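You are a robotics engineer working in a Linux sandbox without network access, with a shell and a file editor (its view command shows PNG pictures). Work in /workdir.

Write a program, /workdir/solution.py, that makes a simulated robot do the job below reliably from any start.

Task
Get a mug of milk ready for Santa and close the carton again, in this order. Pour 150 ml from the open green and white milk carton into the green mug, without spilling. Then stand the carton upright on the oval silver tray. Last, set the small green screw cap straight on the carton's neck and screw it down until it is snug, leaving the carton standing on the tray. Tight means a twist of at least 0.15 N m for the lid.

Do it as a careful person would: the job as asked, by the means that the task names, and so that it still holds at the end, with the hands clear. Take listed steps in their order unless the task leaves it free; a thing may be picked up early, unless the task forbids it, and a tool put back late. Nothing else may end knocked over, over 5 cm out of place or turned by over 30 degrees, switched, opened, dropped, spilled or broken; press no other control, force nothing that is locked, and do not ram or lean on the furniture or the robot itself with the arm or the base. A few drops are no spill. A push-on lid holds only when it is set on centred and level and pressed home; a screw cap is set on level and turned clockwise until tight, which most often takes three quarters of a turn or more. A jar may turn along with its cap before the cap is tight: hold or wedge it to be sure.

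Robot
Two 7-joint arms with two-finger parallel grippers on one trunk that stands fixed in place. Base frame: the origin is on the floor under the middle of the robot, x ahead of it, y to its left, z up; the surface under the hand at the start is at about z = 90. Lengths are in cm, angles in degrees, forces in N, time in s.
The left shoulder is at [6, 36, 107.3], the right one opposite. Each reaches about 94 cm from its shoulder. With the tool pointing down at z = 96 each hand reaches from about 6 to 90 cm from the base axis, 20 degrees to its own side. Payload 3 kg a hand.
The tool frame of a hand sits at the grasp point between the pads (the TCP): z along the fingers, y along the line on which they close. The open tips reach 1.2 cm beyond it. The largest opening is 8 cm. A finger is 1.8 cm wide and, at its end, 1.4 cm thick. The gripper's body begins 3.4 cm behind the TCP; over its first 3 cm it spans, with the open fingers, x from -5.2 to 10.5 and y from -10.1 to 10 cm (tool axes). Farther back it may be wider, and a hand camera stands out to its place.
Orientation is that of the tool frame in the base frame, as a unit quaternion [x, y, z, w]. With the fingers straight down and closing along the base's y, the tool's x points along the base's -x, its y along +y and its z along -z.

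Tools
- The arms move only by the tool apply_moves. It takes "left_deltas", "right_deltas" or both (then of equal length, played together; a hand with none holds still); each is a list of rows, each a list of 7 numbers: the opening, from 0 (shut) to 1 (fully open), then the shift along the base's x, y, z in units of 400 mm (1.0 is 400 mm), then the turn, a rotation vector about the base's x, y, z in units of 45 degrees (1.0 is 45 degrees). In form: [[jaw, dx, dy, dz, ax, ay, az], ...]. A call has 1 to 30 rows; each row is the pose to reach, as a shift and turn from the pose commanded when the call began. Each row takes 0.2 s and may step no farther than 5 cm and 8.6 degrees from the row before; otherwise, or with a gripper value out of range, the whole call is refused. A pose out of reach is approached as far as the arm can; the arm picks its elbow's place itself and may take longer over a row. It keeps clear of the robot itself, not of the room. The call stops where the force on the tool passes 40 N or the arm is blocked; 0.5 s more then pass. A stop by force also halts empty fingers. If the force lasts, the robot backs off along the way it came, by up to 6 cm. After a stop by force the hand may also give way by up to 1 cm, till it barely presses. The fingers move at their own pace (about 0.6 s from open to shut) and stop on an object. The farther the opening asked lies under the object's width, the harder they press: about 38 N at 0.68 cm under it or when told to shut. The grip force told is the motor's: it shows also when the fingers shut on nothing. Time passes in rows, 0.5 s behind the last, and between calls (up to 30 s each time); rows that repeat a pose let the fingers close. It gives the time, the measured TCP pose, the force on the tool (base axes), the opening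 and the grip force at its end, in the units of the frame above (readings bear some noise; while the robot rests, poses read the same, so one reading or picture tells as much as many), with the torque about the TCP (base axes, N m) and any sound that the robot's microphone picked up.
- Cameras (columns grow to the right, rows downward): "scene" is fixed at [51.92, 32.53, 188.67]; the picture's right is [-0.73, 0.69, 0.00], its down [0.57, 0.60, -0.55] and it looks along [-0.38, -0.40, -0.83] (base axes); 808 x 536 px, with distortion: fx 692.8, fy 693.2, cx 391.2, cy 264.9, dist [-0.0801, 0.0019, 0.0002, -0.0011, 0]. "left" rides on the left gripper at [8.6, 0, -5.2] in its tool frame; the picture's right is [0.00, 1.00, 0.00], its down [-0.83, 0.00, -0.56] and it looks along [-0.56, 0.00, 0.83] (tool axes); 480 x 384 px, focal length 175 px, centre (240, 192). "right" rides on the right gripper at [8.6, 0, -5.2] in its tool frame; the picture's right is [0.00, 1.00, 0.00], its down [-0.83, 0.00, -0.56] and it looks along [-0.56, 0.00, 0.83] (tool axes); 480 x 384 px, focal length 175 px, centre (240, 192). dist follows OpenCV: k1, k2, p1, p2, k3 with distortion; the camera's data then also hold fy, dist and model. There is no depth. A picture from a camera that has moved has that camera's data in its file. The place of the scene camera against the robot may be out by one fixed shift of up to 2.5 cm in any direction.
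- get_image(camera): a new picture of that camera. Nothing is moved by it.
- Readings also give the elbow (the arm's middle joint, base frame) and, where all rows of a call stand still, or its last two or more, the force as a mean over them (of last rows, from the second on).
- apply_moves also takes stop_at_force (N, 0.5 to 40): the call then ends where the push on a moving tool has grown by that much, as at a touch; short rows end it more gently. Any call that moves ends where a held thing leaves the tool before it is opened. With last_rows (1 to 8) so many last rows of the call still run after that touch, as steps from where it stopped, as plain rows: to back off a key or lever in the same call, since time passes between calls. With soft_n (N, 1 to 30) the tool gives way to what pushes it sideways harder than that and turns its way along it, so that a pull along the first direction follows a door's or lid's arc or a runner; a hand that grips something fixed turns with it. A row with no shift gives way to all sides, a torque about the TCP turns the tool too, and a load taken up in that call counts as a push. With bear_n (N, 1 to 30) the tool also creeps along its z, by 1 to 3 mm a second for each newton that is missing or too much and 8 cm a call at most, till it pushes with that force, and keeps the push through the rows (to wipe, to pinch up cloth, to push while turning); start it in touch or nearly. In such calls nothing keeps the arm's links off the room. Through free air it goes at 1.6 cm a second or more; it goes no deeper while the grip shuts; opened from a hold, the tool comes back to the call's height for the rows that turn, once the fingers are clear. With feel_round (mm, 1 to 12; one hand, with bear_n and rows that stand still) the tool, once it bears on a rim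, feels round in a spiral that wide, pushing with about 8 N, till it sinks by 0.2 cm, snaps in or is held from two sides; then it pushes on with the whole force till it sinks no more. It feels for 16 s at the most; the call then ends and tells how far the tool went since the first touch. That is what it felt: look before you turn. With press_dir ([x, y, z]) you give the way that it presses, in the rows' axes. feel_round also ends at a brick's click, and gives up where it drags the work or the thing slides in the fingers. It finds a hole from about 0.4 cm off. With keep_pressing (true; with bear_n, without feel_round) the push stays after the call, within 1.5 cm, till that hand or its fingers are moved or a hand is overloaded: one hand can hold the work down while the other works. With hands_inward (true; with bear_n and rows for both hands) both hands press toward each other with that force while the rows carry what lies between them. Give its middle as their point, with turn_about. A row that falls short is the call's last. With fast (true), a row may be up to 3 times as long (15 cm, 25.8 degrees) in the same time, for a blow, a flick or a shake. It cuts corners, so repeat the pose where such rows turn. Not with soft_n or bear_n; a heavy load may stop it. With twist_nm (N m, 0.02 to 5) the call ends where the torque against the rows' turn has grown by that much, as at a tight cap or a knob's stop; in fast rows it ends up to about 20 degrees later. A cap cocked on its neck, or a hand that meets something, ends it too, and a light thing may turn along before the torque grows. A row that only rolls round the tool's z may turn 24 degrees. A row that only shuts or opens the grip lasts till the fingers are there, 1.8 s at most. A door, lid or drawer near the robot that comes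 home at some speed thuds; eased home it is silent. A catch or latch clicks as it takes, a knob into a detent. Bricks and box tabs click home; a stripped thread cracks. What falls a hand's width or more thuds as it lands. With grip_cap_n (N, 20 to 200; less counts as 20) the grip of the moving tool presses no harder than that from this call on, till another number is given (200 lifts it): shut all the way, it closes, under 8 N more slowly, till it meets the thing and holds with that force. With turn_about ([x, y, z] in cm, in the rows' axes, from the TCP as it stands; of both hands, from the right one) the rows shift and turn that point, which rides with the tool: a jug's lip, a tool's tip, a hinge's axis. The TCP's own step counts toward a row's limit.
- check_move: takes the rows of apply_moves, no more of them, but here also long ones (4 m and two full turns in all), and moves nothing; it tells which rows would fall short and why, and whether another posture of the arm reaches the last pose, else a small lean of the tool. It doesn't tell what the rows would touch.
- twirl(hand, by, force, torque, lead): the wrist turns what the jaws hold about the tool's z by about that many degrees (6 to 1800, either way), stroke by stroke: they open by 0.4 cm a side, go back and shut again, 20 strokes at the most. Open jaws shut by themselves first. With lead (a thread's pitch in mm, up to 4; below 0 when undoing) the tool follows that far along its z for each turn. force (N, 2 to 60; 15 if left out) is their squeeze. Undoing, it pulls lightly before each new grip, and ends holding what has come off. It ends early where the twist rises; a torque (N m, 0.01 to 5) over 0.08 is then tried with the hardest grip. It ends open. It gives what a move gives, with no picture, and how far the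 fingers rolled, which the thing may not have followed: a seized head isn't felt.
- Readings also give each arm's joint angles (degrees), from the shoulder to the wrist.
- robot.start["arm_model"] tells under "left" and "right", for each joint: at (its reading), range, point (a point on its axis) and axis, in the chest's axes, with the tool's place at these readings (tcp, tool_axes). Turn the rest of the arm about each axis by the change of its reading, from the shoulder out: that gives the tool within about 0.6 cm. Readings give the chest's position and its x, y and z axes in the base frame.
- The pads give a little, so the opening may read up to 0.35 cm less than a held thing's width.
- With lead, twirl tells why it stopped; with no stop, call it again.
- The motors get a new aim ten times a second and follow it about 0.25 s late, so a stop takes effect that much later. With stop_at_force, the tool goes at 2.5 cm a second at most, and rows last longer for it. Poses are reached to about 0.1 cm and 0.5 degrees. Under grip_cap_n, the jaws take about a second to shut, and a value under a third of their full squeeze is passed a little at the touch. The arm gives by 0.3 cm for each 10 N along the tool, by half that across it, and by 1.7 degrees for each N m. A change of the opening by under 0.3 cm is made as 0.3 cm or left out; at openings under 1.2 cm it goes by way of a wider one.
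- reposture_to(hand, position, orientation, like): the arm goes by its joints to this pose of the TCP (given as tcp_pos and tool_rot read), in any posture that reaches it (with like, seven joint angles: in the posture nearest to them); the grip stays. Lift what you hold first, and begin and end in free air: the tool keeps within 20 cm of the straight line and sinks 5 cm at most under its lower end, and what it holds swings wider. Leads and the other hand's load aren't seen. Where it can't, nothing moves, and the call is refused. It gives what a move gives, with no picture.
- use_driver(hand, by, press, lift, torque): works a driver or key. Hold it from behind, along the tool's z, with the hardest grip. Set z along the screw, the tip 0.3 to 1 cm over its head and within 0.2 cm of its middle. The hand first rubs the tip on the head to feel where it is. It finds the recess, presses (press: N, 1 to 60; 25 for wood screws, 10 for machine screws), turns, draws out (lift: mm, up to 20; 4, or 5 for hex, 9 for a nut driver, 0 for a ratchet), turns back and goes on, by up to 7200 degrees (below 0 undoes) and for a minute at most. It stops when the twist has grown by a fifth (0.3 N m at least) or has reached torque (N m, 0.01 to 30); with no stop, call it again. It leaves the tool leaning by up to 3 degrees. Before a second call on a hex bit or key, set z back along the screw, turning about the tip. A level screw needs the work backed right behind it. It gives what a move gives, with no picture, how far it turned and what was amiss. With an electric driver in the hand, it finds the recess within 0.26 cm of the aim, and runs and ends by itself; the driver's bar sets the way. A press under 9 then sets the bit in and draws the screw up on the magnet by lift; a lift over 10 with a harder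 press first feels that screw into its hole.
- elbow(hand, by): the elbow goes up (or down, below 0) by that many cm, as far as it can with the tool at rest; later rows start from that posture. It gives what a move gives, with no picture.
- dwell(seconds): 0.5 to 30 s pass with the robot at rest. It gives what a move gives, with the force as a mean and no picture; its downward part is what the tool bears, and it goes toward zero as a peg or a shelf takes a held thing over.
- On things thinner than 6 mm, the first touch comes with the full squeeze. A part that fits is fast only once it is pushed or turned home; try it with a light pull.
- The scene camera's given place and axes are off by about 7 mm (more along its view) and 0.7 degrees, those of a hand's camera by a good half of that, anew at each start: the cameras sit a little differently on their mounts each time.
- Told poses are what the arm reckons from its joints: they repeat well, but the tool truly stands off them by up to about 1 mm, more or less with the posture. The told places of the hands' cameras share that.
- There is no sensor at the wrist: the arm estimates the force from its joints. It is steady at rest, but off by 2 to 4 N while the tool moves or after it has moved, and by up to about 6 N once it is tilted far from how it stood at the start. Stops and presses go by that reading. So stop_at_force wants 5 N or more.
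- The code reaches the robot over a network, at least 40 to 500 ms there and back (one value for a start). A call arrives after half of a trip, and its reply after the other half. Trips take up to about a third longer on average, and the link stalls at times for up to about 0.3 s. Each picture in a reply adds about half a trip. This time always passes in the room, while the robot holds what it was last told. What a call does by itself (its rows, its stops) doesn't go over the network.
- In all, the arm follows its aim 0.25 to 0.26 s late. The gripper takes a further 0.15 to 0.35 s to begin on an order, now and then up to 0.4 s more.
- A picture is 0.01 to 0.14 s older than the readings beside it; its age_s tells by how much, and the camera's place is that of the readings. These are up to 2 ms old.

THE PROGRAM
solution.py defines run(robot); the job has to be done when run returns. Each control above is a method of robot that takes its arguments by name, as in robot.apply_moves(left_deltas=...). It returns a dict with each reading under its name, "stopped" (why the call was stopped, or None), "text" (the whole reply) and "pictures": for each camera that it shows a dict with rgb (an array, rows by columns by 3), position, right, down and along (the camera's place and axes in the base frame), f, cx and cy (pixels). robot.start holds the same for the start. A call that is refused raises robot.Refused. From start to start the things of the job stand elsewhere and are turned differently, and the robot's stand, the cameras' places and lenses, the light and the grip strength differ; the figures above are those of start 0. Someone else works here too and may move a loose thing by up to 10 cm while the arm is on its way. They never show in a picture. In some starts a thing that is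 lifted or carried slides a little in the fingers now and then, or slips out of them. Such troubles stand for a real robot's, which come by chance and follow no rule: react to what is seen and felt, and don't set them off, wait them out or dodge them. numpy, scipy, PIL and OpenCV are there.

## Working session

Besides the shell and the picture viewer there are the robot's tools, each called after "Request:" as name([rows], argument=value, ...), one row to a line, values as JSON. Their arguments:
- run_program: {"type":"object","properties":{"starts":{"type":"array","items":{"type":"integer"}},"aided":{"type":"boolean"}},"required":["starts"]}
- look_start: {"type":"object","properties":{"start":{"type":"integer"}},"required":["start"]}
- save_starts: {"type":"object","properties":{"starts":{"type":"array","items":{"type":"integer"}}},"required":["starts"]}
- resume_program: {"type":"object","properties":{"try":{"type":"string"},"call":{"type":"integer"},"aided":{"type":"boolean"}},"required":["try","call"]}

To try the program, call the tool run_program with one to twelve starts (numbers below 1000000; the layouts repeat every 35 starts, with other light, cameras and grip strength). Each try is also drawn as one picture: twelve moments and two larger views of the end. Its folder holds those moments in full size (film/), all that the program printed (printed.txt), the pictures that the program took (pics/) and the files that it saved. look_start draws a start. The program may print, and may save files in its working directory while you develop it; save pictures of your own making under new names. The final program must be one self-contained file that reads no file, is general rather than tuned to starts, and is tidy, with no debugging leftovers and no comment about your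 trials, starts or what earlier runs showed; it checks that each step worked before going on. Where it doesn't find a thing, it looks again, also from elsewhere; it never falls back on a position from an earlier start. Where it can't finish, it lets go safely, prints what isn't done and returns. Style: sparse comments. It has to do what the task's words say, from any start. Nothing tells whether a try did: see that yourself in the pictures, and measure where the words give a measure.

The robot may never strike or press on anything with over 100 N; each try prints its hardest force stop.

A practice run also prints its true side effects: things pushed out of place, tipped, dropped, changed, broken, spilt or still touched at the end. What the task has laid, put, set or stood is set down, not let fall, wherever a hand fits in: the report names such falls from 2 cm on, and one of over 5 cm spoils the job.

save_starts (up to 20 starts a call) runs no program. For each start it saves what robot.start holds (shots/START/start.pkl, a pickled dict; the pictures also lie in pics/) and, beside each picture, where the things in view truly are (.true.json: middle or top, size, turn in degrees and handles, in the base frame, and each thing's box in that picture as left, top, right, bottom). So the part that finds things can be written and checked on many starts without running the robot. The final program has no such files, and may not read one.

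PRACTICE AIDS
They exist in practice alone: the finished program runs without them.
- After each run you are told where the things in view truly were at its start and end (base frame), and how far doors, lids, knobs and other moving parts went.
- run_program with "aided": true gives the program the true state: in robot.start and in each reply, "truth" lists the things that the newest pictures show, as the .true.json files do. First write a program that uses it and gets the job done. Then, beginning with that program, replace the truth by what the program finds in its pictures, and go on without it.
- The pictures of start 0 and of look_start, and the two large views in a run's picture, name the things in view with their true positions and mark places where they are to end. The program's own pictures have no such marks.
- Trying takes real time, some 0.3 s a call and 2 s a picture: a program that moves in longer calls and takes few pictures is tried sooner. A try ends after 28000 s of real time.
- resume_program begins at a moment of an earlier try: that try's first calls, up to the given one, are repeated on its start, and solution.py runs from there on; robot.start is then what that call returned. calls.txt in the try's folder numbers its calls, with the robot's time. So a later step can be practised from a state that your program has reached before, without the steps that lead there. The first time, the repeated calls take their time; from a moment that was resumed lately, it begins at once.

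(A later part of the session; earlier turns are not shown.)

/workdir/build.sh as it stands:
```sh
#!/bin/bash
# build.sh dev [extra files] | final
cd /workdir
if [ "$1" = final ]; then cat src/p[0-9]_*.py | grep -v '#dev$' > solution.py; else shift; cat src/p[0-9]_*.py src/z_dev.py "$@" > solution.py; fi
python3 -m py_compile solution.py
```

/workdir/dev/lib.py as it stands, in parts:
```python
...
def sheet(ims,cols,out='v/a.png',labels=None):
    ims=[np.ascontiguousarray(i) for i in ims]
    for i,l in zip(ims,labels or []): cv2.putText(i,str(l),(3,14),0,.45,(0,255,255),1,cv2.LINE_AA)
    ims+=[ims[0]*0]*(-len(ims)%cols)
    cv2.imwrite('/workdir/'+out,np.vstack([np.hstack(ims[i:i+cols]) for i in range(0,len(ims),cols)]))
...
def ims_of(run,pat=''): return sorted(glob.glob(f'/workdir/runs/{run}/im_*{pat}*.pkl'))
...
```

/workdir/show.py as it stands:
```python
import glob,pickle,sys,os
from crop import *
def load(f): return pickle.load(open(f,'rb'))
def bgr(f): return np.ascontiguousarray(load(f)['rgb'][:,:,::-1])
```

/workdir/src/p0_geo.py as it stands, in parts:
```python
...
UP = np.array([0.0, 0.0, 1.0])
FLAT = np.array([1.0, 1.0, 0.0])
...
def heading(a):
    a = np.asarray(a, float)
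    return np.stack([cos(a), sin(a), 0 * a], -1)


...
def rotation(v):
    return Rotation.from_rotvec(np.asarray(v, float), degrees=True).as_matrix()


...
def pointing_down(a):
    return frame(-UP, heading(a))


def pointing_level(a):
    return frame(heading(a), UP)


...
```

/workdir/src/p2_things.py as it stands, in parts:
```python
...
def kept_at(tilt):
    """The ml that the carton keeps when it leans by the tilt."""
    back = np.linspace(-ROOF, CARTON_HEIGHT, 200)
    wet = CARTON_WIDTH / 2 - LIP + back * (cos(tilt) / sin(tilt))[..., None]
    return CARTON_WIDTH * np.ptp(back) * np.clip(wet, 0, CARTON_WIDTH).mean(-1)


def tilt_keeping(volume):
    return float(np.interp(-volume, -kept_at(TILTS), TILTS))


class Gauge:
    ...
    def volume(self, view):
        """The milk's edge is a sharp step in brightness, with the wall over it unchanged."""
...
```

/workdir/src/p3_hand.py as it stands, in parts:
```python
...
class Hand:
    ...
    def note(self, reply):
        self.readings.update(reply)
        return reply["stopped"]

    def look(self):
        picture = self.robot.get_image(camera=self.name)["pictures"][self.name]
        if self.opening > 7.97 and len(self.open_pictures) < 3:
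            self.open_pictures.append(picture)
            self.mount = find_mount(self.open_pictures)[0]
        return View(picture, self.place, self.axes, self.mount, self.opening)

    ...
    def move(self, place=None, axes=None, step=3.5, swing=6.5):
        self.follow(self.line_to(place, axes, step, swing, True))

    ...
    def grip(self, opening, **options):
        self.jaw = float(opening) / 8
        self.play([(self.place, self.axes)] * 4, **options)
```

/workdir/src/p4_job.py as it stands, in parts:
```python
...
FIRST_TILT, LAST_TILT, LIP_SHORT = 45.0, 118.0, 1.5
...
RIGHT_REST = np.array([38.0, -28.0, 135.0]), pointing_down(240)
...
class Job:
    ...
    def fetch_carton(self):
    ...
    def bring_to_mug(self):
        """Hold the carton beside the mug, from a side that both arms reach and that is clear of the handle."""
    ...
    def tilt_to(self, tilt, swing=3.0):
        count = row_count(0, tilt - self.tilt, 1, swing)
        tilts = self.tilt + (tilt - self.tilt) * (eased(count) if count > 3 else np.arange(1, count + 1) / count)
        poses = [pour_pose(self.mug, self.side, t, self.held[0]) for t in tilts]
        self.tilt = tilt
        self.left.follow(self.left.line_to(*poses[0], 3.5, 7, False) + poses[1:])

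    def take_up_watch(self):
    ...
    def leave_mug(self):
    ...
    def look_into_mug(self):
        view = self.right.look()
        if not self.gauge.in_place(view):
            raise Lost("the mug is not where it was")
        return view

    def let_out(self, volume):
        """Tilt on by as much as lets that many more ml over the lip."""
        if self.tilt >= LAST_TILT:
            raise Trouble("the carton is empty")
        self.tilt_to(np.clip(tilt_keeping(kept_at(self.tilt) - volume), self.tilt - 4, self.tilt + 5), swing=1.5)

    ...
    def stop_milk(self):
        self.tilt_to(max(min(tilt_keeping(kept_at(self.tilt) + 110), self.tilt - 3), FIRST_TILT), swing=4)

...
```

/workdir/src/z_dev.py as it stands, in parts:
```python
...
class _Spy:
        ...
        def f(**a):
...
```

```bash
cd /workdir; cat > src/x_weigh.py <<'E'
def _weigh(robot):
    j = Job(robot); R, L = j.right, j.left
    j.fetch_carton()
    j.bring_to_mug()
    j.take_up_watch()
    near = j.watch[0]; R.move(*near); R.move(*RIGHT_REST); j.watch = None
    j.tilt_to(0)
    m = j.mug * FLAT; h = 40; ax = pointing_level(h) @ rotation([0, 8, 0]); 
    if ax[2, 2] > 0: ax = pointing_level(h) @ rotation([0, -8, 0])
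    R.move(m - 14 * heading(h) + 128 * UP, pointing_down(h + 90))
    R.move(m - 14 * heading(h) + 125 * UP, pointing_down(h))
    R.move(m - 10 * heading(h) + 118 * UP, ax)
    R.move(m - 8 * heading(h) + 97.5 * UP); R.look()
    R.move(m - 1.0 * heading(h) + 97.2 * UP, step=.7); R.look()
    R.grip(0); print('grip', R.opening)
    R.move(R.place + .8 * UP, step=.4); R.look()
    j.tilt_to(FIRST_TILT); j.tilt_to(70)
    def F(s):
        r = robot.dwell(seconds=s); R.note(r); return np.array(r['right_mean force'])
    for _ in range(3): print('empty', F(10))
    F0 = F(30); print('F0', F0)
    for goal in (0.6, 1.3):
        while True:
            j.let_out(22); f = F(1.5) - F0; print(round(j.tilt, 1), f, end='; ')
            if -f[2] > goal or j.tilt > 103: break
        j.stop_milk(); F(3)
        print('\nweight', F(30) - F0, F(30) - F0); R.look()
    R.move(R.place - .8 * UP, step=.2); R.grip(8)
    j.leave_mug()
    R.move(m - 8 * heading(h) + 97.5 * UP, step=1)
    R.move(m - 10 * heading(h) + 118 * UP)
    R.move(m - 14 * heading(h) + 125 * UP, pointing_down(h))
    R.move(m - 14 * heading(h) + 128 * UP, pointing_down(h + 90))
    j.take_up_watch()
    for _ in range(3):
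        F(3); print('gauge', j.gauge.volume(j.look_into_mug()), j.gauge.q)
def run(robot): _weigh(_Spy(robot))
E
./build.sh dev src/x_weigh.py
```

```text
(no output)
```

Request:
run_program(starts=[8,22], aided=true)

```text
start 8: the program crashed; ended at 59 s after 36 calls; force stops 0; side effects: milk is still touched; picture: runs/048_start8/film.png
truly, at the start (base frame, cm): milk carton middle [30.0, -3.0, 101.6], turned -90.0 degrees; mug middle [30.0, 11.8, 94.7], turned 55.0 degrees; silver tray middle [27.4, -33.8, 91.7], turned -80.0 degrees; table lamp middle [29.9, -54.8, 107.5], turned -90.0 degrees; fir garland middle [58.2, -40.2, 103.3], turned -90.0 degrees
truly, at the end (base frame, cm): milk carton middle [40.1, 7.8, 114.6], turned -107.0 degrees; mug middle [30.0, 11.8, 94.7], turned 55.0 degrees; silver tray middle [27.4, -33.8, 91.7], turned -80.0 degrees; berry sprig middle [40.9, -8.5, 92.7], turned -80.0 degrees; lid middle [26.0, -13.0, 90.5], turned -90.0 degrees; left sideboard drawer middle [42.2, 6.4, 76.1], slid to 0.0 (shut 0.0, open 34.0)
truly, parts that move: left sideboard drawer slides from 0 (shut) to 340 (open) mm: 0 at the start, 0 to 0 on the way, 0 at the end
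Traceback (most recent call last):
  File "solution.py", line 1463, in run
    def run(robot): _weigh(_Spy(robot))
                    ~~~~~~^^^^^^^^^^^^^
  File "solution.py", line 1437, in _weigh
    R.move(m - 14 * heading(h) + 125 * UP, pointing_down(h))
    ~~~~~~^^^^^^^^^^^^^^^^^^^^^^^^^^^^^^^^^^^^^^^^^^^^^^^^^^
  File "solution.py", line 683, in move
    self.follow(self.line_to(place, axes, step, swing, True))
    ~~~~~~~~~~~^^^^^^^^^^^^^^^^^^^^^^^^^^^^^^^^^^^^^^^^^^^^^^
  File "solution.py", line 689, in follow
    raise Trouble(f"the {self.name} hand did not get where it should: {stopped or 'out of reach'}")
<run_path>.Trouble: the right hand did not get where it should: out of reach

start 22: the program crashed; ended at 47 s after 32 calls; force stops 0; side effects: milk tipped; milk is still touched; picture: runs/048_start22/film.png
truly, at the start (base frame, cm): milk carton middle [29.5, -10.3, 101.6], turned -99.0 degrees; mug middle [32.0, 3.6, 94.7], turned 42.0 degrees; silver tray middle [27.4, -38.8, 91.7], turned -80.0 degrees; table lamp middle [29.9, -59.8, 107.5], turned -90.0 degrees; fir garland middle [58.2, -45.2, 103.3], turned -90.0 degrees; berry sprig middle [40.9, -13.5, 92.7], turned -80.0 degrees
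truly, at the end (base frame, cm): milk carton middle [42.0, -3.2, 113.7], turned -120.0 degrees; mug middle [38.8, 10.3, 94.7], turned 46.0 degrees; silver tray middle [27.4, -38.8, 91.7], turned -80.0 degrees; berry sprig middle [40.9, -13.5, 92.7], turned -80.0 degrees; lid middle [26.0, -18.0, 90.5], turned -90.0 degrees; left sideboard drawer middle [42.2, 1.4, 76.1], slid to 0.0 (shut 0.0, open 34.0)
truly, parts that move: left sideboard drawer slides from 0 (shut) to 340 (open) mm: 0 at the start, 0 to 0 on the way, 0 at the end
Traceback (most recent call last):
  File "solution.py", line 1463, in run
    def run(robot): _weigh(_Spy(robot))
                    ~~~~~~^^^^^^^^^^^^^
  File "solution.py", line 1431, in _weigh
    j.take_up_watch()
    ~~~~~~~~~~~~~~~^^
  File "solution.py", line 1387, in g
    r = f(self, *a, **k)
  File "solution.py", line 988, in take_up_watch
    raise Lost("the mug is not where it was")
<run_path>.Lost: the mug is not where it was
```

```bash
cd /workdir; python3 - <<'E'
p='src/x_weigh.py'; s=open(p).read()
s=s.replace("""    R.move(m - 14 * heading(h) + 128 * UP, pointing_down(h + 90))
    R.move(m - 14 * heading(h) + 125 * UP, pointing_down(h))
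    R.move(m - 10 * heading(h) + 118 * UP, ax)
""","""    def repo(p, A, **k): R.note(robot.reposture_to(hand='right', position=[float(x) for x in p], orientation=Rotation.from_matrix(A).as_quat().tolist(), **k)); print(j.readings['right_joint angles'], j.readings['right_elbow'])
    q0 = j.readings['right_joint angles']
    repo(np.array([30, -14, 130.]), ax)
    R.move(m - 10 * heading(h) + 118 * UP, ax)
""")
s=s.replace("""    R.move(m - 14 * heading(h) + 125 * UP, pointing_down(h))
    R.move(m - 14 * heading(h) + 128 * UP, pointing_down(h + 90))
""","""    R.move(np.array([30, -14, 130.]))
    repo(*RIGHT_REST, like=q0)
""").replace("h = 40","h = 50")
open(p,'w').write(s)
E
./build.sh dev src/x_weigh.py
```

```text
(no output)
```

Request:
run_program(starts=[8], aided=true)

```text
start 8: the program ran to its end; ended at 404 s after 144 calls; force stops 0; side effects: milk is still touched; picture: runs/049_start8/film.png
truly, at the start (base frame, cm): milk carton middle [30.0, -3.0, 101.6], turned -90.0 degrees; mug middle [30.0, 11.8, 94.7], turned 55.0 degrees; silver tray middle [27.4, -33.8, 91.7], turned -80.0 degrees; table lamp middle [29.9, -54.8, 107.5], turned -90.0 degrees; fir garland middle [58.2, -40.2, 103.3], turned -90.0 degrees
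truly, at the end (base frame, cm): milk carton middle [40.1, 7.9, 114.6], turned -106.0 degrees; mug middle [30.0, 11.8, 94.7], turned 55.0 degrees; silver tray middle [27.4, -33.8, 91.7], turned -80.0 degrees; lid middle [26.0, -13.0, 90.5], turned -90.0 degrees; berry sprig middle [40.9, -8.5, 92.7], turned -80.0 degrees; left sideboard drawer middle [42.2, 6.4, 76.1], slid to 0.0 (shut 0.0, open 34.0)
truly, parts that move: left sideboard drawer slides from 0 (shut) to 340 (open) mm: 0 at the start, 0 to 0 on the way, 0 at the end
[46.3, -61.9, -17.7, 149.4, -141.9, -15.6, -54.4] [-8.9, -55.2, 129.1]
grip 7.79
empty [-0.08  3.13 -1.06]
empty [-0.16  3.12 -1.05]
empty [-0.18  3.09 -1.04]
F0 [-0.25  3.12 -0.98]
72.2 [-0.05  0.05 -0.01]; 74.0 [-0.06  0.04  0.04]; 75.4 [-0.05  0.04  0.04]; 76.7 [ 0.03  0.   -0.35]; 77.7 [ 0.03 -0.01 -0.36]; 78.6 [ 0.09  0.03 -0.38]; 79.3 [ 0.13 -0.11 -0.52]; 80.0 [ 0.1  -0.08 -0.49]; 80.7 [ 0.11 -0.07 -0.47]; 81.4 [ 0.11 -0.05 -0.46]; 82.1 [-0.06 -0.1  -0.7 ]; 
weight [-0.21 -0.57 -0.8 ] [-0.21 -0.62 -0.74]
79.3 [-0.13 -0.43 -0.44]; 80.0 [-0.15 -0.4  -0.49]; 80.7 [-0.15 -0.41 -0.5 ]; 81.4 [-0.09 -0.49 -0.51]; 82.1 [-0.08 -0.77 -0.35]; 82.8 [-0.07 -0.75 -0.37]; 83.5 [ 0.03 -0.82 -0.35]; 84.1 [ 0.03 -0.83 -0.39]; 84.8 [ 0.02 -0.88 -0.38]; 85.5 [ 0.29 -0.84 -0.45]; 86.2 [-0.33 -1.17 -0.6 ]; 86.9 [-0.24 -1.26 -0.72]; 87.6 [-0.42 -0.89 -1.12]; 88.3 [-0.44 -0.89 -1.09]; 89.0 [-0.46 -0.95 -1.1 ]; 89.7 [-0.45 -0.95 -1.1 ]; 90.4 [-0.29 -0.33 -0.83]; 91.1 [-0.28 -0.34 -0.89]; 91.8 [-0.27 -0.3  -1.01]; 92.5 [-0.3  -0.3  -1.11]; 93.2 [-0.32 -0.29 -1.26]; 93.9 [-0.31 -0.31 -1.47]; 
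weight [-0.15 -0.36 -1.77] [-0.06 -0.3  -1.78]
[19.0, -34.2, -2.8, 109.6, -1.9, 104.6, -44.0] [-4.21, -39.99, 138.11]
gauge 69.1766921347961 0.3434624190752704
gauge 71.04633246276362 0.32814861543981044
gauge 69.1766921347961 0.34134158212691545
```

```bash
cd /workdir/dev; cat > g4.py <<'E'
from lib import *
for run in ('047_start301','047_start307'):
    o=[]
    for f in ims_of(run,'look_into'):
        P=load(f); S=P['state']
        o.append(str(S['right_contact_force']))
    print(' '.join(o))
E
python3 g4.py; cat ../runs/049_start8/calls.txt | sed -n '45,75p' | cut -c1-200
```

```text
[-0.6, 1.0, 2.3] [-0.2, 0.3, -0.2] [-0.9, 2.1, 0.2] [-0.6, 2.3, 1.2] [0.4, 1.5, 1.4] [0.6, 1.3, 1.4] [0.5, 1.4, 1.3] [0.4, 0.5, 1.3] [0.2, 0.5, 1.0] [0.9, 0.0, 1.2] [0.4, 0.0, 1.5] [-0.8, -0.8, 1.1] [-1.0, -0.8, 1.2] [-0.8, -0.8, 1.1] [-1.3, -0.9, 0.8] [-0.5, -0.7, 0.2] [-0.5, -0.8, 0.3] [-0.6, 0.8, 0.7] [-0.4, 0.8, 0.7] [0.0, 0.5, 0.9] [0.0, 0.6, 1.0] [0.0, 0.6, 1.0] [0.1, 0.6, 0.9] [0.1, 0.6, 0.9] [-1.4, -0.1, 0.8] [-0.9, -0.7, 1.0] [-0.5, -0.7, 1.2] [-0.8, -0.6, 0.5] [-0.7, -0.7, 0.5] [-0.7, -0.8, 0.6] [-0.8, -0.5, 0.4] [-0.8, -0.6, 0.5] [-0.8, -0.7, 0.5] [-0.8, -0.7, 0.5] [-0.8, -0.7, 0.5] [-1.2, -0.7, -0.3] [-1.1, -0.8, -0.3] [-1.2, -0.7, -0.3] [-1.1, -0.8, -0.3] [-1.1, -0.8, -0.4] [-1.2, -0.8, -0.3] [-1.4, 0.1, -0.3] [-1.5, 0.2, 0.1]
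[-2.8, 1.4, 1.3] [-2.8, 1.6, 1.1] [-2.9, 2.0, 1.0] [-3.3, 1.9, 1.0] [-3.3, 2.1, 1.0] [-3.3, 2.0, 0.9] [-3.2, 2.1, 1.0] [-3.0, 1.5, 0.3] [-2.8, 1.5, 0.1] [-3.4, 1.7, 0.5] [-2.7, 1.1, 0.3] [-2.5, 1.0, 0.3] [-2.6, 1.1, 0.4] [-2.6, 1.1, 0.4] [-2.6, 1.0, 0.4] [-3.1, 1.2, 0.4] [-2.8, 1.1, 0.4] [-2.3, 1.2, 0.3] [-2.5, 1.3, 0.5] [-2.7, 1.0, 0.3] [-2.3, 0.9, 0.3] [-2.3, 0.9, 0.3] [-2.8, 1.5, 0.3] [-2.7, 1.6, 0.4] [-2.7, 1.3, 0.3] [-2.9, 1.3, 0.3] [-2.8, 1.3, 0.3] [-3.0, 1.5, 0.2] [-2.9, 1.4, 0.3] [-2.9, 1.1, 0.3] [-2.8, 1.0, 0.3] [-2.9, 1.0, 0.3] [-2.8, 1.0, 0.3] [-2.7, 1.1, 0.4] [-2.8, 1.1, 0.2] [-2.9, 1.0, 0.7] [-2.7, 0.9, 0.5] [-2.9, 1.0, 0.6] [-2.9, 0.8, 0.7] [-2.9, 1.0, 0.7] [-2.7, 0.9, 0.9] [-2.7, 0.9, 0.7] [-2.8, 0.9, 0.7] [-2.8, 0.9, 0.8] [-2.7, 0.9, 0.9] [-2.7, 0.9, 0.8] [-2.8, 0.9, 0.9] [-2.8, 0.9, 0.8] [-2.7, 1.0, 0.9] [-2.5, 0.8, 1.2] [-2.3, 1.1, 0.9] [-2.5, 1.1, 0.9] [-2.8, 1.3, 1.0] [-2.4, 1.7, 0.8]
45 74.2 s apply_moves
46 85.0 s dwell
47 95.5 s dwell
48 106.1 s dwell
49 136.7 s dwell
50 137.7 s apply_moves
51 139.7 s dwell
52 140.7 s apply_moves
53 142.8 s dwell
54 143.6 s apply_moves
55 145.6 s dwell
56 146.4 s apply_moves
57 148.5 s dwell
58 149.2 s apply_moves
59 151.3 s dwell
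60 152.1 s apply_moves
61 154.2 s dwell
62 154.9 s apply_moves
63 157.0 s dwell
64 157.8 s apply_moves
65 159.9 s dwell
66 160.6 s apply_moves
67 162.7 s dwell
68 163.5 s apply_moves
69 165.6 s dwell
70 166.3 s apply_moves
71 168.4 s dwell
72 169.2 s apply_moves
73 172.7 s dwell
74 203.3 s dwell
75 233.9 s dwell
```

```bash
cd /workdir; python3 - <<'E'
p='src/x_weigh.py'; s=open(p).read()
a=s.index("    for _ in range(3): print('empty'"); b=s.index("    R.move(R.place - .8 * UP")
s=s[:a]+"""    total = 0; j.tilt_to(80); series = []
    while total < 1.15 and j.tilt < 104:
        j.tilt_to(tilt_keeping(kept_at(j.tilt) - 65), swing=3); t0 = j.readings['time']
        S = []
        for d in [.5] * 8 + [1] * 6 + [2] * 3:
            f = F(d); S.append((j.readings['time'] - t0 - d / 2, *f))
        S = np.array(S); series.append((j.tilt, S)); gain = S[0, 3] - S[-1, 3]
        if gain > .12 or total: total += gain
        print(round(j.tilt, 1), round(gain, 2), S[-1, 1:3] - S[0, 1:3]); R.look()
    pickle.dump(series, open('series.pkl', 'wb'))
    j.stop_milk()
"""+s[b:]
open(p,'w').write(s)
E
./build.sh dev src/x_weigh.py
```

```text
(no output)
```

Request:
run_program(starts=[8,43,3,78], aided=true)

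```text
start 8: the program ran to its end; ended at 332 s after 218 calls; force stops 0; side effects: milk is still touched; picture: runs/050_start8/film.png
truly, at the start (base frame, cm): milk carton middle [30.0, -3.0, 101.6], turned -90.0 degrees; mug middle [30.0, 11.8, 94.7], turned 55.0 degrees; silver tray middle [27.4, -33.8, 91.7], turned -80.0 degrees; table lamp middle [29.9, -54.8, 107.5], turned -90.0 degrees; fir garland middle [58.2, -40.2, 103.3], turned -90.0 degrees
truly, at the end (base frame, cm): milk carton middle [40.1, 8.0, 114.7], turned -107.0 degrees; mug middle [30.0, 11.9, 94.7], turned 56.0 degrees; silver tray middle [27.4, -33.8, 91.7], turned -80.0 degrees; lid middle [26.0, -13.0, 90.5], turned -90.0 degrees; berry sprig middle [40.9, -8.5, 92.7], turned -80.0 degrees; left sideboard drawer middle [42.2, 6.4, 76.1], slid to 0.0 (shut 0.0, open 34.0)
truly, parts that move: left sideboard drawer slides from 0 (shut) to 340 (open) mm: 0 at the start, 0 to 0 on the way, 0 at the end
[45.5, -61.9, -17.7, 149.7, -140.1, -15.9, -56.3] [-9.19, -54.99, 129.11]
grip 7.81
82.0 0.0 [-0.12 -0.05]
84.0 0.0 [-0.07  0.08]
86.1 -0.04 [ 0.07 -0.02]
88.2 -0.11 [0.03 0.01]
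90.2 0.09 [-0.08 -0.01]
92.3 0.51 [ 0.08 -0.04]
94.3 0.49 [-0.02 -0.02]
96.4 0.76 [-0.05 -0.02]
[19.4, -34.1, -3.2, 109.5, -1.7, 104.7, -43.5] [-4.11, -40.0, 138.09]
gauge 196.31223443658746 0.3272632313892246
gauge 196.31223443658746 0.3431168807049592
gauge 196.31223443658746 0.33396257553249586

start 43: the program crashed; ended at 46 s after 32 calls; force stops 0; side effects: milk tipped; milk is still touched; picture: runs/050_start43/film.png
truly, at the start (base frame, cm): milk carton middle [30.0, -3.0, 101.6], turned -90.0 degrees; mug middle [30.0, 11.8, 94.7], turned 55.0 degrees; silver tray middle [27.4, -33.8, 91.7], turned -80.0 degrees; fir garland middle [58.2, -40.2, 103.3], turned -90.0 degrees; table lamp middle [29.9, -54.8, 107.5], turned -90.0 degrees; berry sprig middle [40.9, -8.5, 92.7], turned -80.0 degrees
truly, at the end (base frame, cm): milk carton middle [41.4, 8.1, 113.7], turned -103.0 degrees; mug middle [34.9, 15.4, 94.7], turned 55.0 degrees; silver tray middle [27.4, -33.8, 91.7], turned -80.0 degrees; lid middle [26.0, -13.0, 90.5], turned -90.0 degrees; berry sprig middle [40.9, -8.5, 92.7], turned -80.0 degrees; left sideboard drawer middle [42.2, 6.4, 76.1], slid to 0.0 (shut 0.0, open 34.0)
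truly, parts that move: left sideboard drawer slides from 0 (shut) to 340 (open) mm: 0 at the start, 0 to 0 on the way, 0 at the end
Traceback (most recent call last):
  File "solution.py", line 1467, in run
    def run(robot): _weigh(_Spy(robot))
                    ~~~~~~^^^^^^^^^^^^^
  File "solution.py", line 1431, in _weigh
    j.take_up_watch()
    ~~~~~~~~~~~~~~~^^
  File "solution.py", line 1387, in g
    r = f(self, *a, **k)
  File "solution.py", line 988, in take_up_watch
    raise Lost("the mug is not where it was")
<run_path>.Lost: the mug is not where it was

start 3: the program ran to its end; ended at 395 s after 230 calls; force stops 0; side effects: milk is still touched; picture: runs/050_start3/film.png
truly, at the start (base frame, cm): milk carton middle [27.2, -7.6, 101.6], turned 101.0 degrees; mug middle [27.2, 13.1, 94.7], turned 39.0 degrees; silver tray middle [27.4, -38.8, 91.7], turned -80.0 degrees; table lamp middle [29.9, -59.8, 107.5], turned -90.0 degrees; fir garland middle [58.2, -45.2, 103.3], turned -90.0 degrees; berry sprig middle [40.9, -13.5, 92.7], turned -80.0 degrees
truly, at the end (base frame, cm): milk carton middle [35.8, 6.5, 114.7], turned 57.0 degrees; mug middle [27.2, 13.1, 94.7], turned 39.0 degrees; silver tray middle [27.4, -38.8, 91.7], turned -80.0 degrees; berry sprig middle [40.9, -13.5, 92.7], turned -80.0 degrees; lid middle [26.0, -18.0, 90.5], turned -90.0 degrees; left sideboard drawer middle [42.2, 1.4, 76.1], slid to 0.0 (shut 0.0, open 34.0)
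truly, parts that move: left sideboard drawer slides from 0 (shut) to 340 (open) mm: 0 at the start, 0 to 0 on the way, 0 at the end
[45.5, -62.1, -17.7, 150.1, -139.3, -15.5, -57.0] [-9.19, -55.1, 128.98]
grip 7.88
82.0 -0.06 [ 0.11 -0.02]
84.0 0.12 [-0.06 -0.01]
86.1 -0.03 [0.07 0.05]
88.2 0.04 [-0.02  0.07]
90.2 -0.04 [ 0.08 -0.02]
92.3 0.29 [0.14 0.06]
94.3 0.5 [-0.07 -0.08]
96.4 0.49 [ 0.03 -0.08]
[21.5, -34.3, -4.4, 109.7, -2.6, 104.4, -42.8] [-3.99, -40.6, 138.01]
gauge 145.8319455814644 0.4113776694672803
gauge 147.7015859094319 0.3805620184478661
gauge 145.8319455814644 0.39815162681043154

start 78: the program ran to its end; ended at 305 s after 199 calls; force stops 0; side effects: milk is still touched; picture: runs/050_start78/film.png
truly, at the start (base frame, cm): milk carton middle [30.0, -3.0, 101.6], turned -90.0 degrees; mug middle [30.0, 11.8, 94.7], turned 55.0 degrees; silver tray middle [27.4, -33.8, 91.7], turned -80.0 degrees; fir garland middle [58.2, -40.2, 103.3], turned -90.0 degrees; table lamp middle [29.9, -54.8, 107.5], turned -90.0 degrees
truly, at the end (base frame, cm): milk carton middle [40.1, 8.0, 114.7], turned -107.0 degrees; mug middle [30.1, 11.7, 94.7], turned 53.0 degrees; silver tray middle [27.4, -33.8, 91.7], turned -80.0 degrees; berry sprig middle [40.9, -8.5, 92.7], turned -80.0 degrees; left sideboard drawer middle [42.2, 6.4, 76.1], slid to 0.0 (shut 0.0, open 34.0)
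truly, parts that move: left sideboard drawer slides from 0 (shut) to 340 (open) mm: 0 at the start, 0 to 0 on the way, 0 at the end
[45.2, -61.8, -17.6, 149.8, -139.3, -16.1, -57.0] [-9.22, -54.89, 129.2]
grip 7.75
82.0 0.04 [0.07 0.04]
84.0 -0.01 [ 0.04 -0.13]
86.1 -0.03 [-0.02 -0.05]
88.2 0.13 [-0.06  0.04]
90.2 0.28 [0.   0.13]
92.3 0.44 [0.05 0.06]
94.3 0.35 [0.02 0.01]
[12.9, -34.1, 0.8, 109.5, 0.4, 104.7, -46.4] [-4.58, -38.29, 138.09]
gauge 119.65698098991913 0.35474532035489875
gauge 117.7873406619516 0.35201794871439546
gauge 119.65698098991913 0.3528603343293071
```

```bash
cd /workdir/dev; cat > g8.py <<'E'
from lib import *
ims=[]
for n in (8,3,78):
    S=pickle.load(open(f'/workdir/runs/050_start{n}/series.pkl','rb'))
    im=np.zeros((330,1500,3),np.uint8)
    for k,(tilt,s) in enumerate(S[-5:]):
        for y in range(0,330,30): cv2.line(im,(k*300,y),(k*300+290,y),(60,60,60))
        for c,col in((1,(0,0,255)),(2,(0,255,0)),(3,(255,255,255))):
            p=np.int32(np.c_[k*300+20+s[:,0]*8,270+(s[:,c]-s[0,c])*300]); cv2.polylines(im,[p],False,col)
            for q in p: cv2.circle(im,tuple(map(int,q)),2,col,-1)
        cv2.putText(im,f'{n} {tilt:.1f}',(k*300+20,20),0,.5,(0,255,255))
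        if k>1: print(n,tilt,np.round(s[:,0],1),np.round(s[0,3]-s[:,3],2))
    ims.append(im)
sheet(ims,1)
E
python3 g8.py
```

```text
8 92.28709525186942 [ 0.8  1.8  2.9  4.1  5.1  6.2  7.2  8.3  9.6 11.3 12.8 14.4 16.  17.6 19.6 22.2 24.8] [0.   0.09 0.15 0.2  0.23 0.26 0.32 0.34 0.36 0.41 0.42 0.43 0.43 0.45 0.46 0.5  0.51]
8 94.34514064455195 [ 0.8  1.9  3.   4.   5.1  6.2  7.2  8.2  9.6 11.2 12.7 14.3 15.9 17.5 19.5 22.1 24.7] [0.   0.09 0.13 0.16 0.24 0.25 0.25 0.28 0.29 0.33 0.35 0.38 0.4  0.44 0.46 0.47 0.49]
8 96.41900102973734 [ 0.8  1.8  2.9  4.1  5.1  6.1  7.2  8.3  9.6 11.2 12.8 14.3 15.9 17.5 19.6 22.1 24.7] [0.   0.14 0.22 0.29 0.36 0.43 0.45 0.48 0.53 0.56 0.61 0.62 0.65 0.7  0.73 0.75 0.76]
3 92.28709525186942 [ 0.9  2.2  3.4  4.6  5.9  7.1  8.4  9.6 11.2 13.  14.7 16.4 18.2 19.9 22.2 24.9 27.7] [0.   0.07 0.11 0.13 0.19 0.21 0.22 0.23 0.25 0.26 0.3  0.32 0.32 0.3  0.29 0.29 0.29]
3 94.34514064455195 [ 0.9  2.2  3.4  4.8  5.9  7.2  8.4  9.6 11.2 12.9 14.6 16.4 18.2 20.  22.3 25.  27.7] [0.   0.08 0.19 0.23 0.25 0.29 0.3  0.31 0.37 0.43 0.41 0.42 0.47 0.51 0.51 0.52 0.5 ]
3 96.41900102973734 [ 1.   2.2  3.5  4.8  6.   7.3  8.6  9.8 11.3 13.1 14.8 16.5 18.3 20.  22.3 25.  27.7] [0.   0.13 0.17 0.22 0.29 0.31 0.33 0.37 0.39 0.4  0.44 0.46 0.46 0.46 0.49 0.5  0.49]
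78 90.22312803981222 [ 0.8  1.9  3.   4.   5.1  6.2  7.2  8.2  9.6 11.1 12.7 14.3 15.9 17.4 19.5 22.1 24.6] [0.   0.02 0.02 0.04 0.04 0.06 0.07 0.07 0.1  0.11 0.14 0.14 0.16 0.18 0.21 0.27 0.28]
78 92.28709525186942 [ 0.9  2.   3.   4.1  5.2  6.2  7.2  8.4  9.7 11.2 12.8 14.4 15.9 17.5 19.6 22.1 24.7] [0.   0.07 0.11 0.15 0.18 0.2  0.21 0.24 0.26 0.3  0.34 0.32 0.33 0.35 0.39 0.42 0.44]
78 94.34514064455195 [ 0.8  1.8  2.9  4.   5.   6.1  7.2  8.2  9.6 11.2 12.7 14.3 15.9 17.4 19.5 22.1 24.6] [0.   0.07 0.12 0.15 0.21 0.24 0.3  0.31 0.32 0.34 0.37 0.37 0.37 0.34 0.33 0.34 0.35]
```

View /workdir/v/a.png

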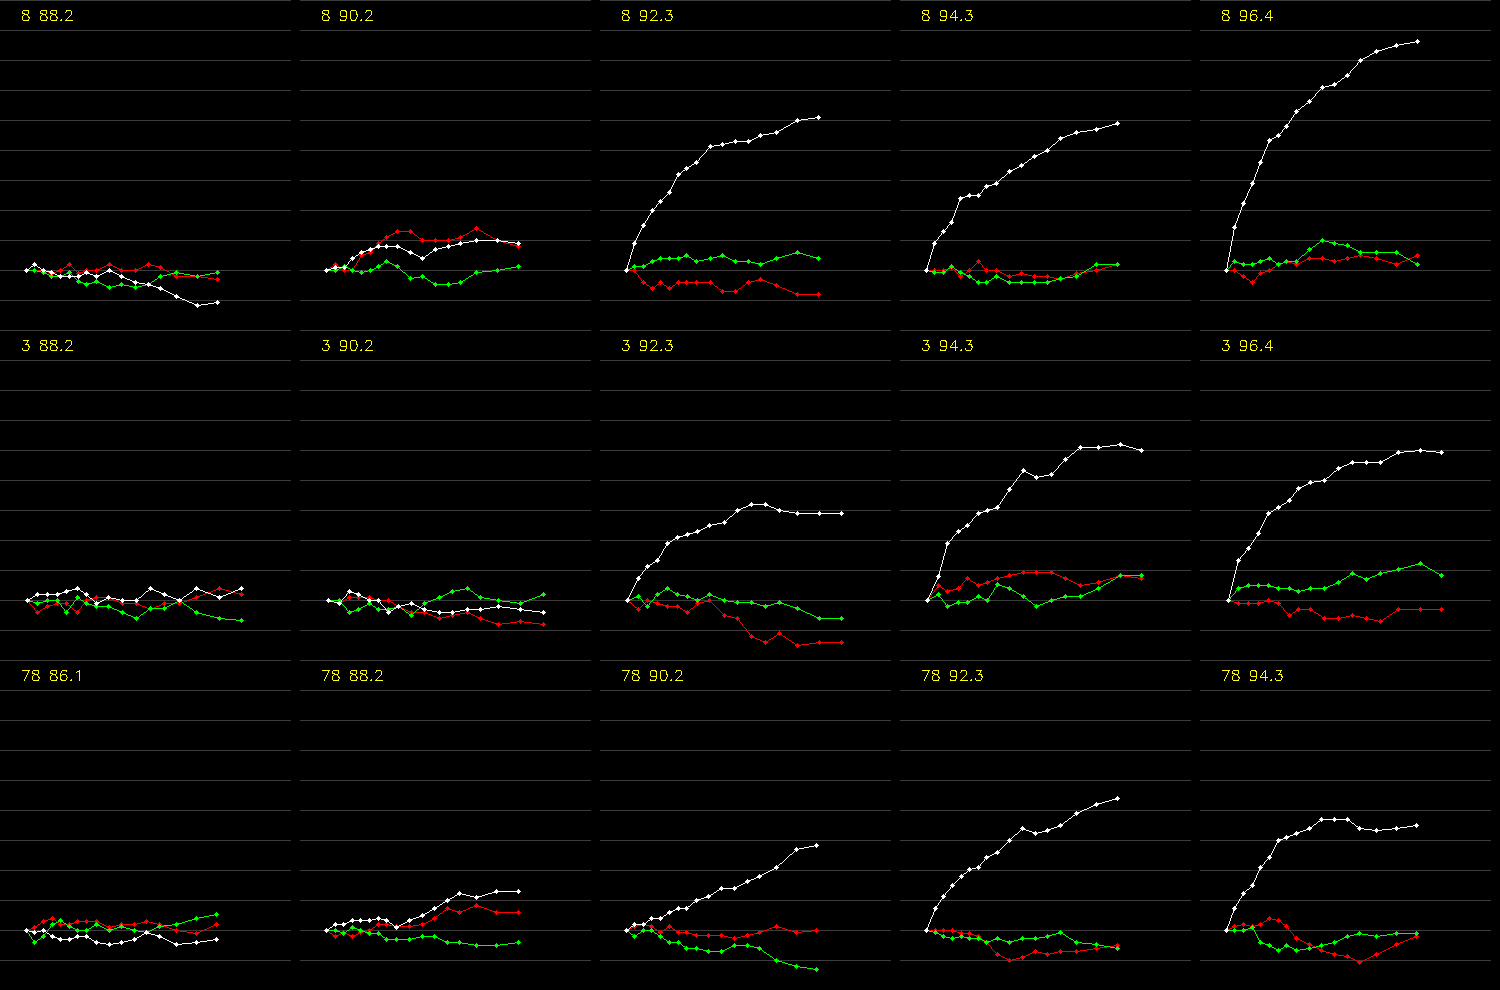

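```bash
cd /workdir; ./build.sh dev
```

```text
(no output)
```

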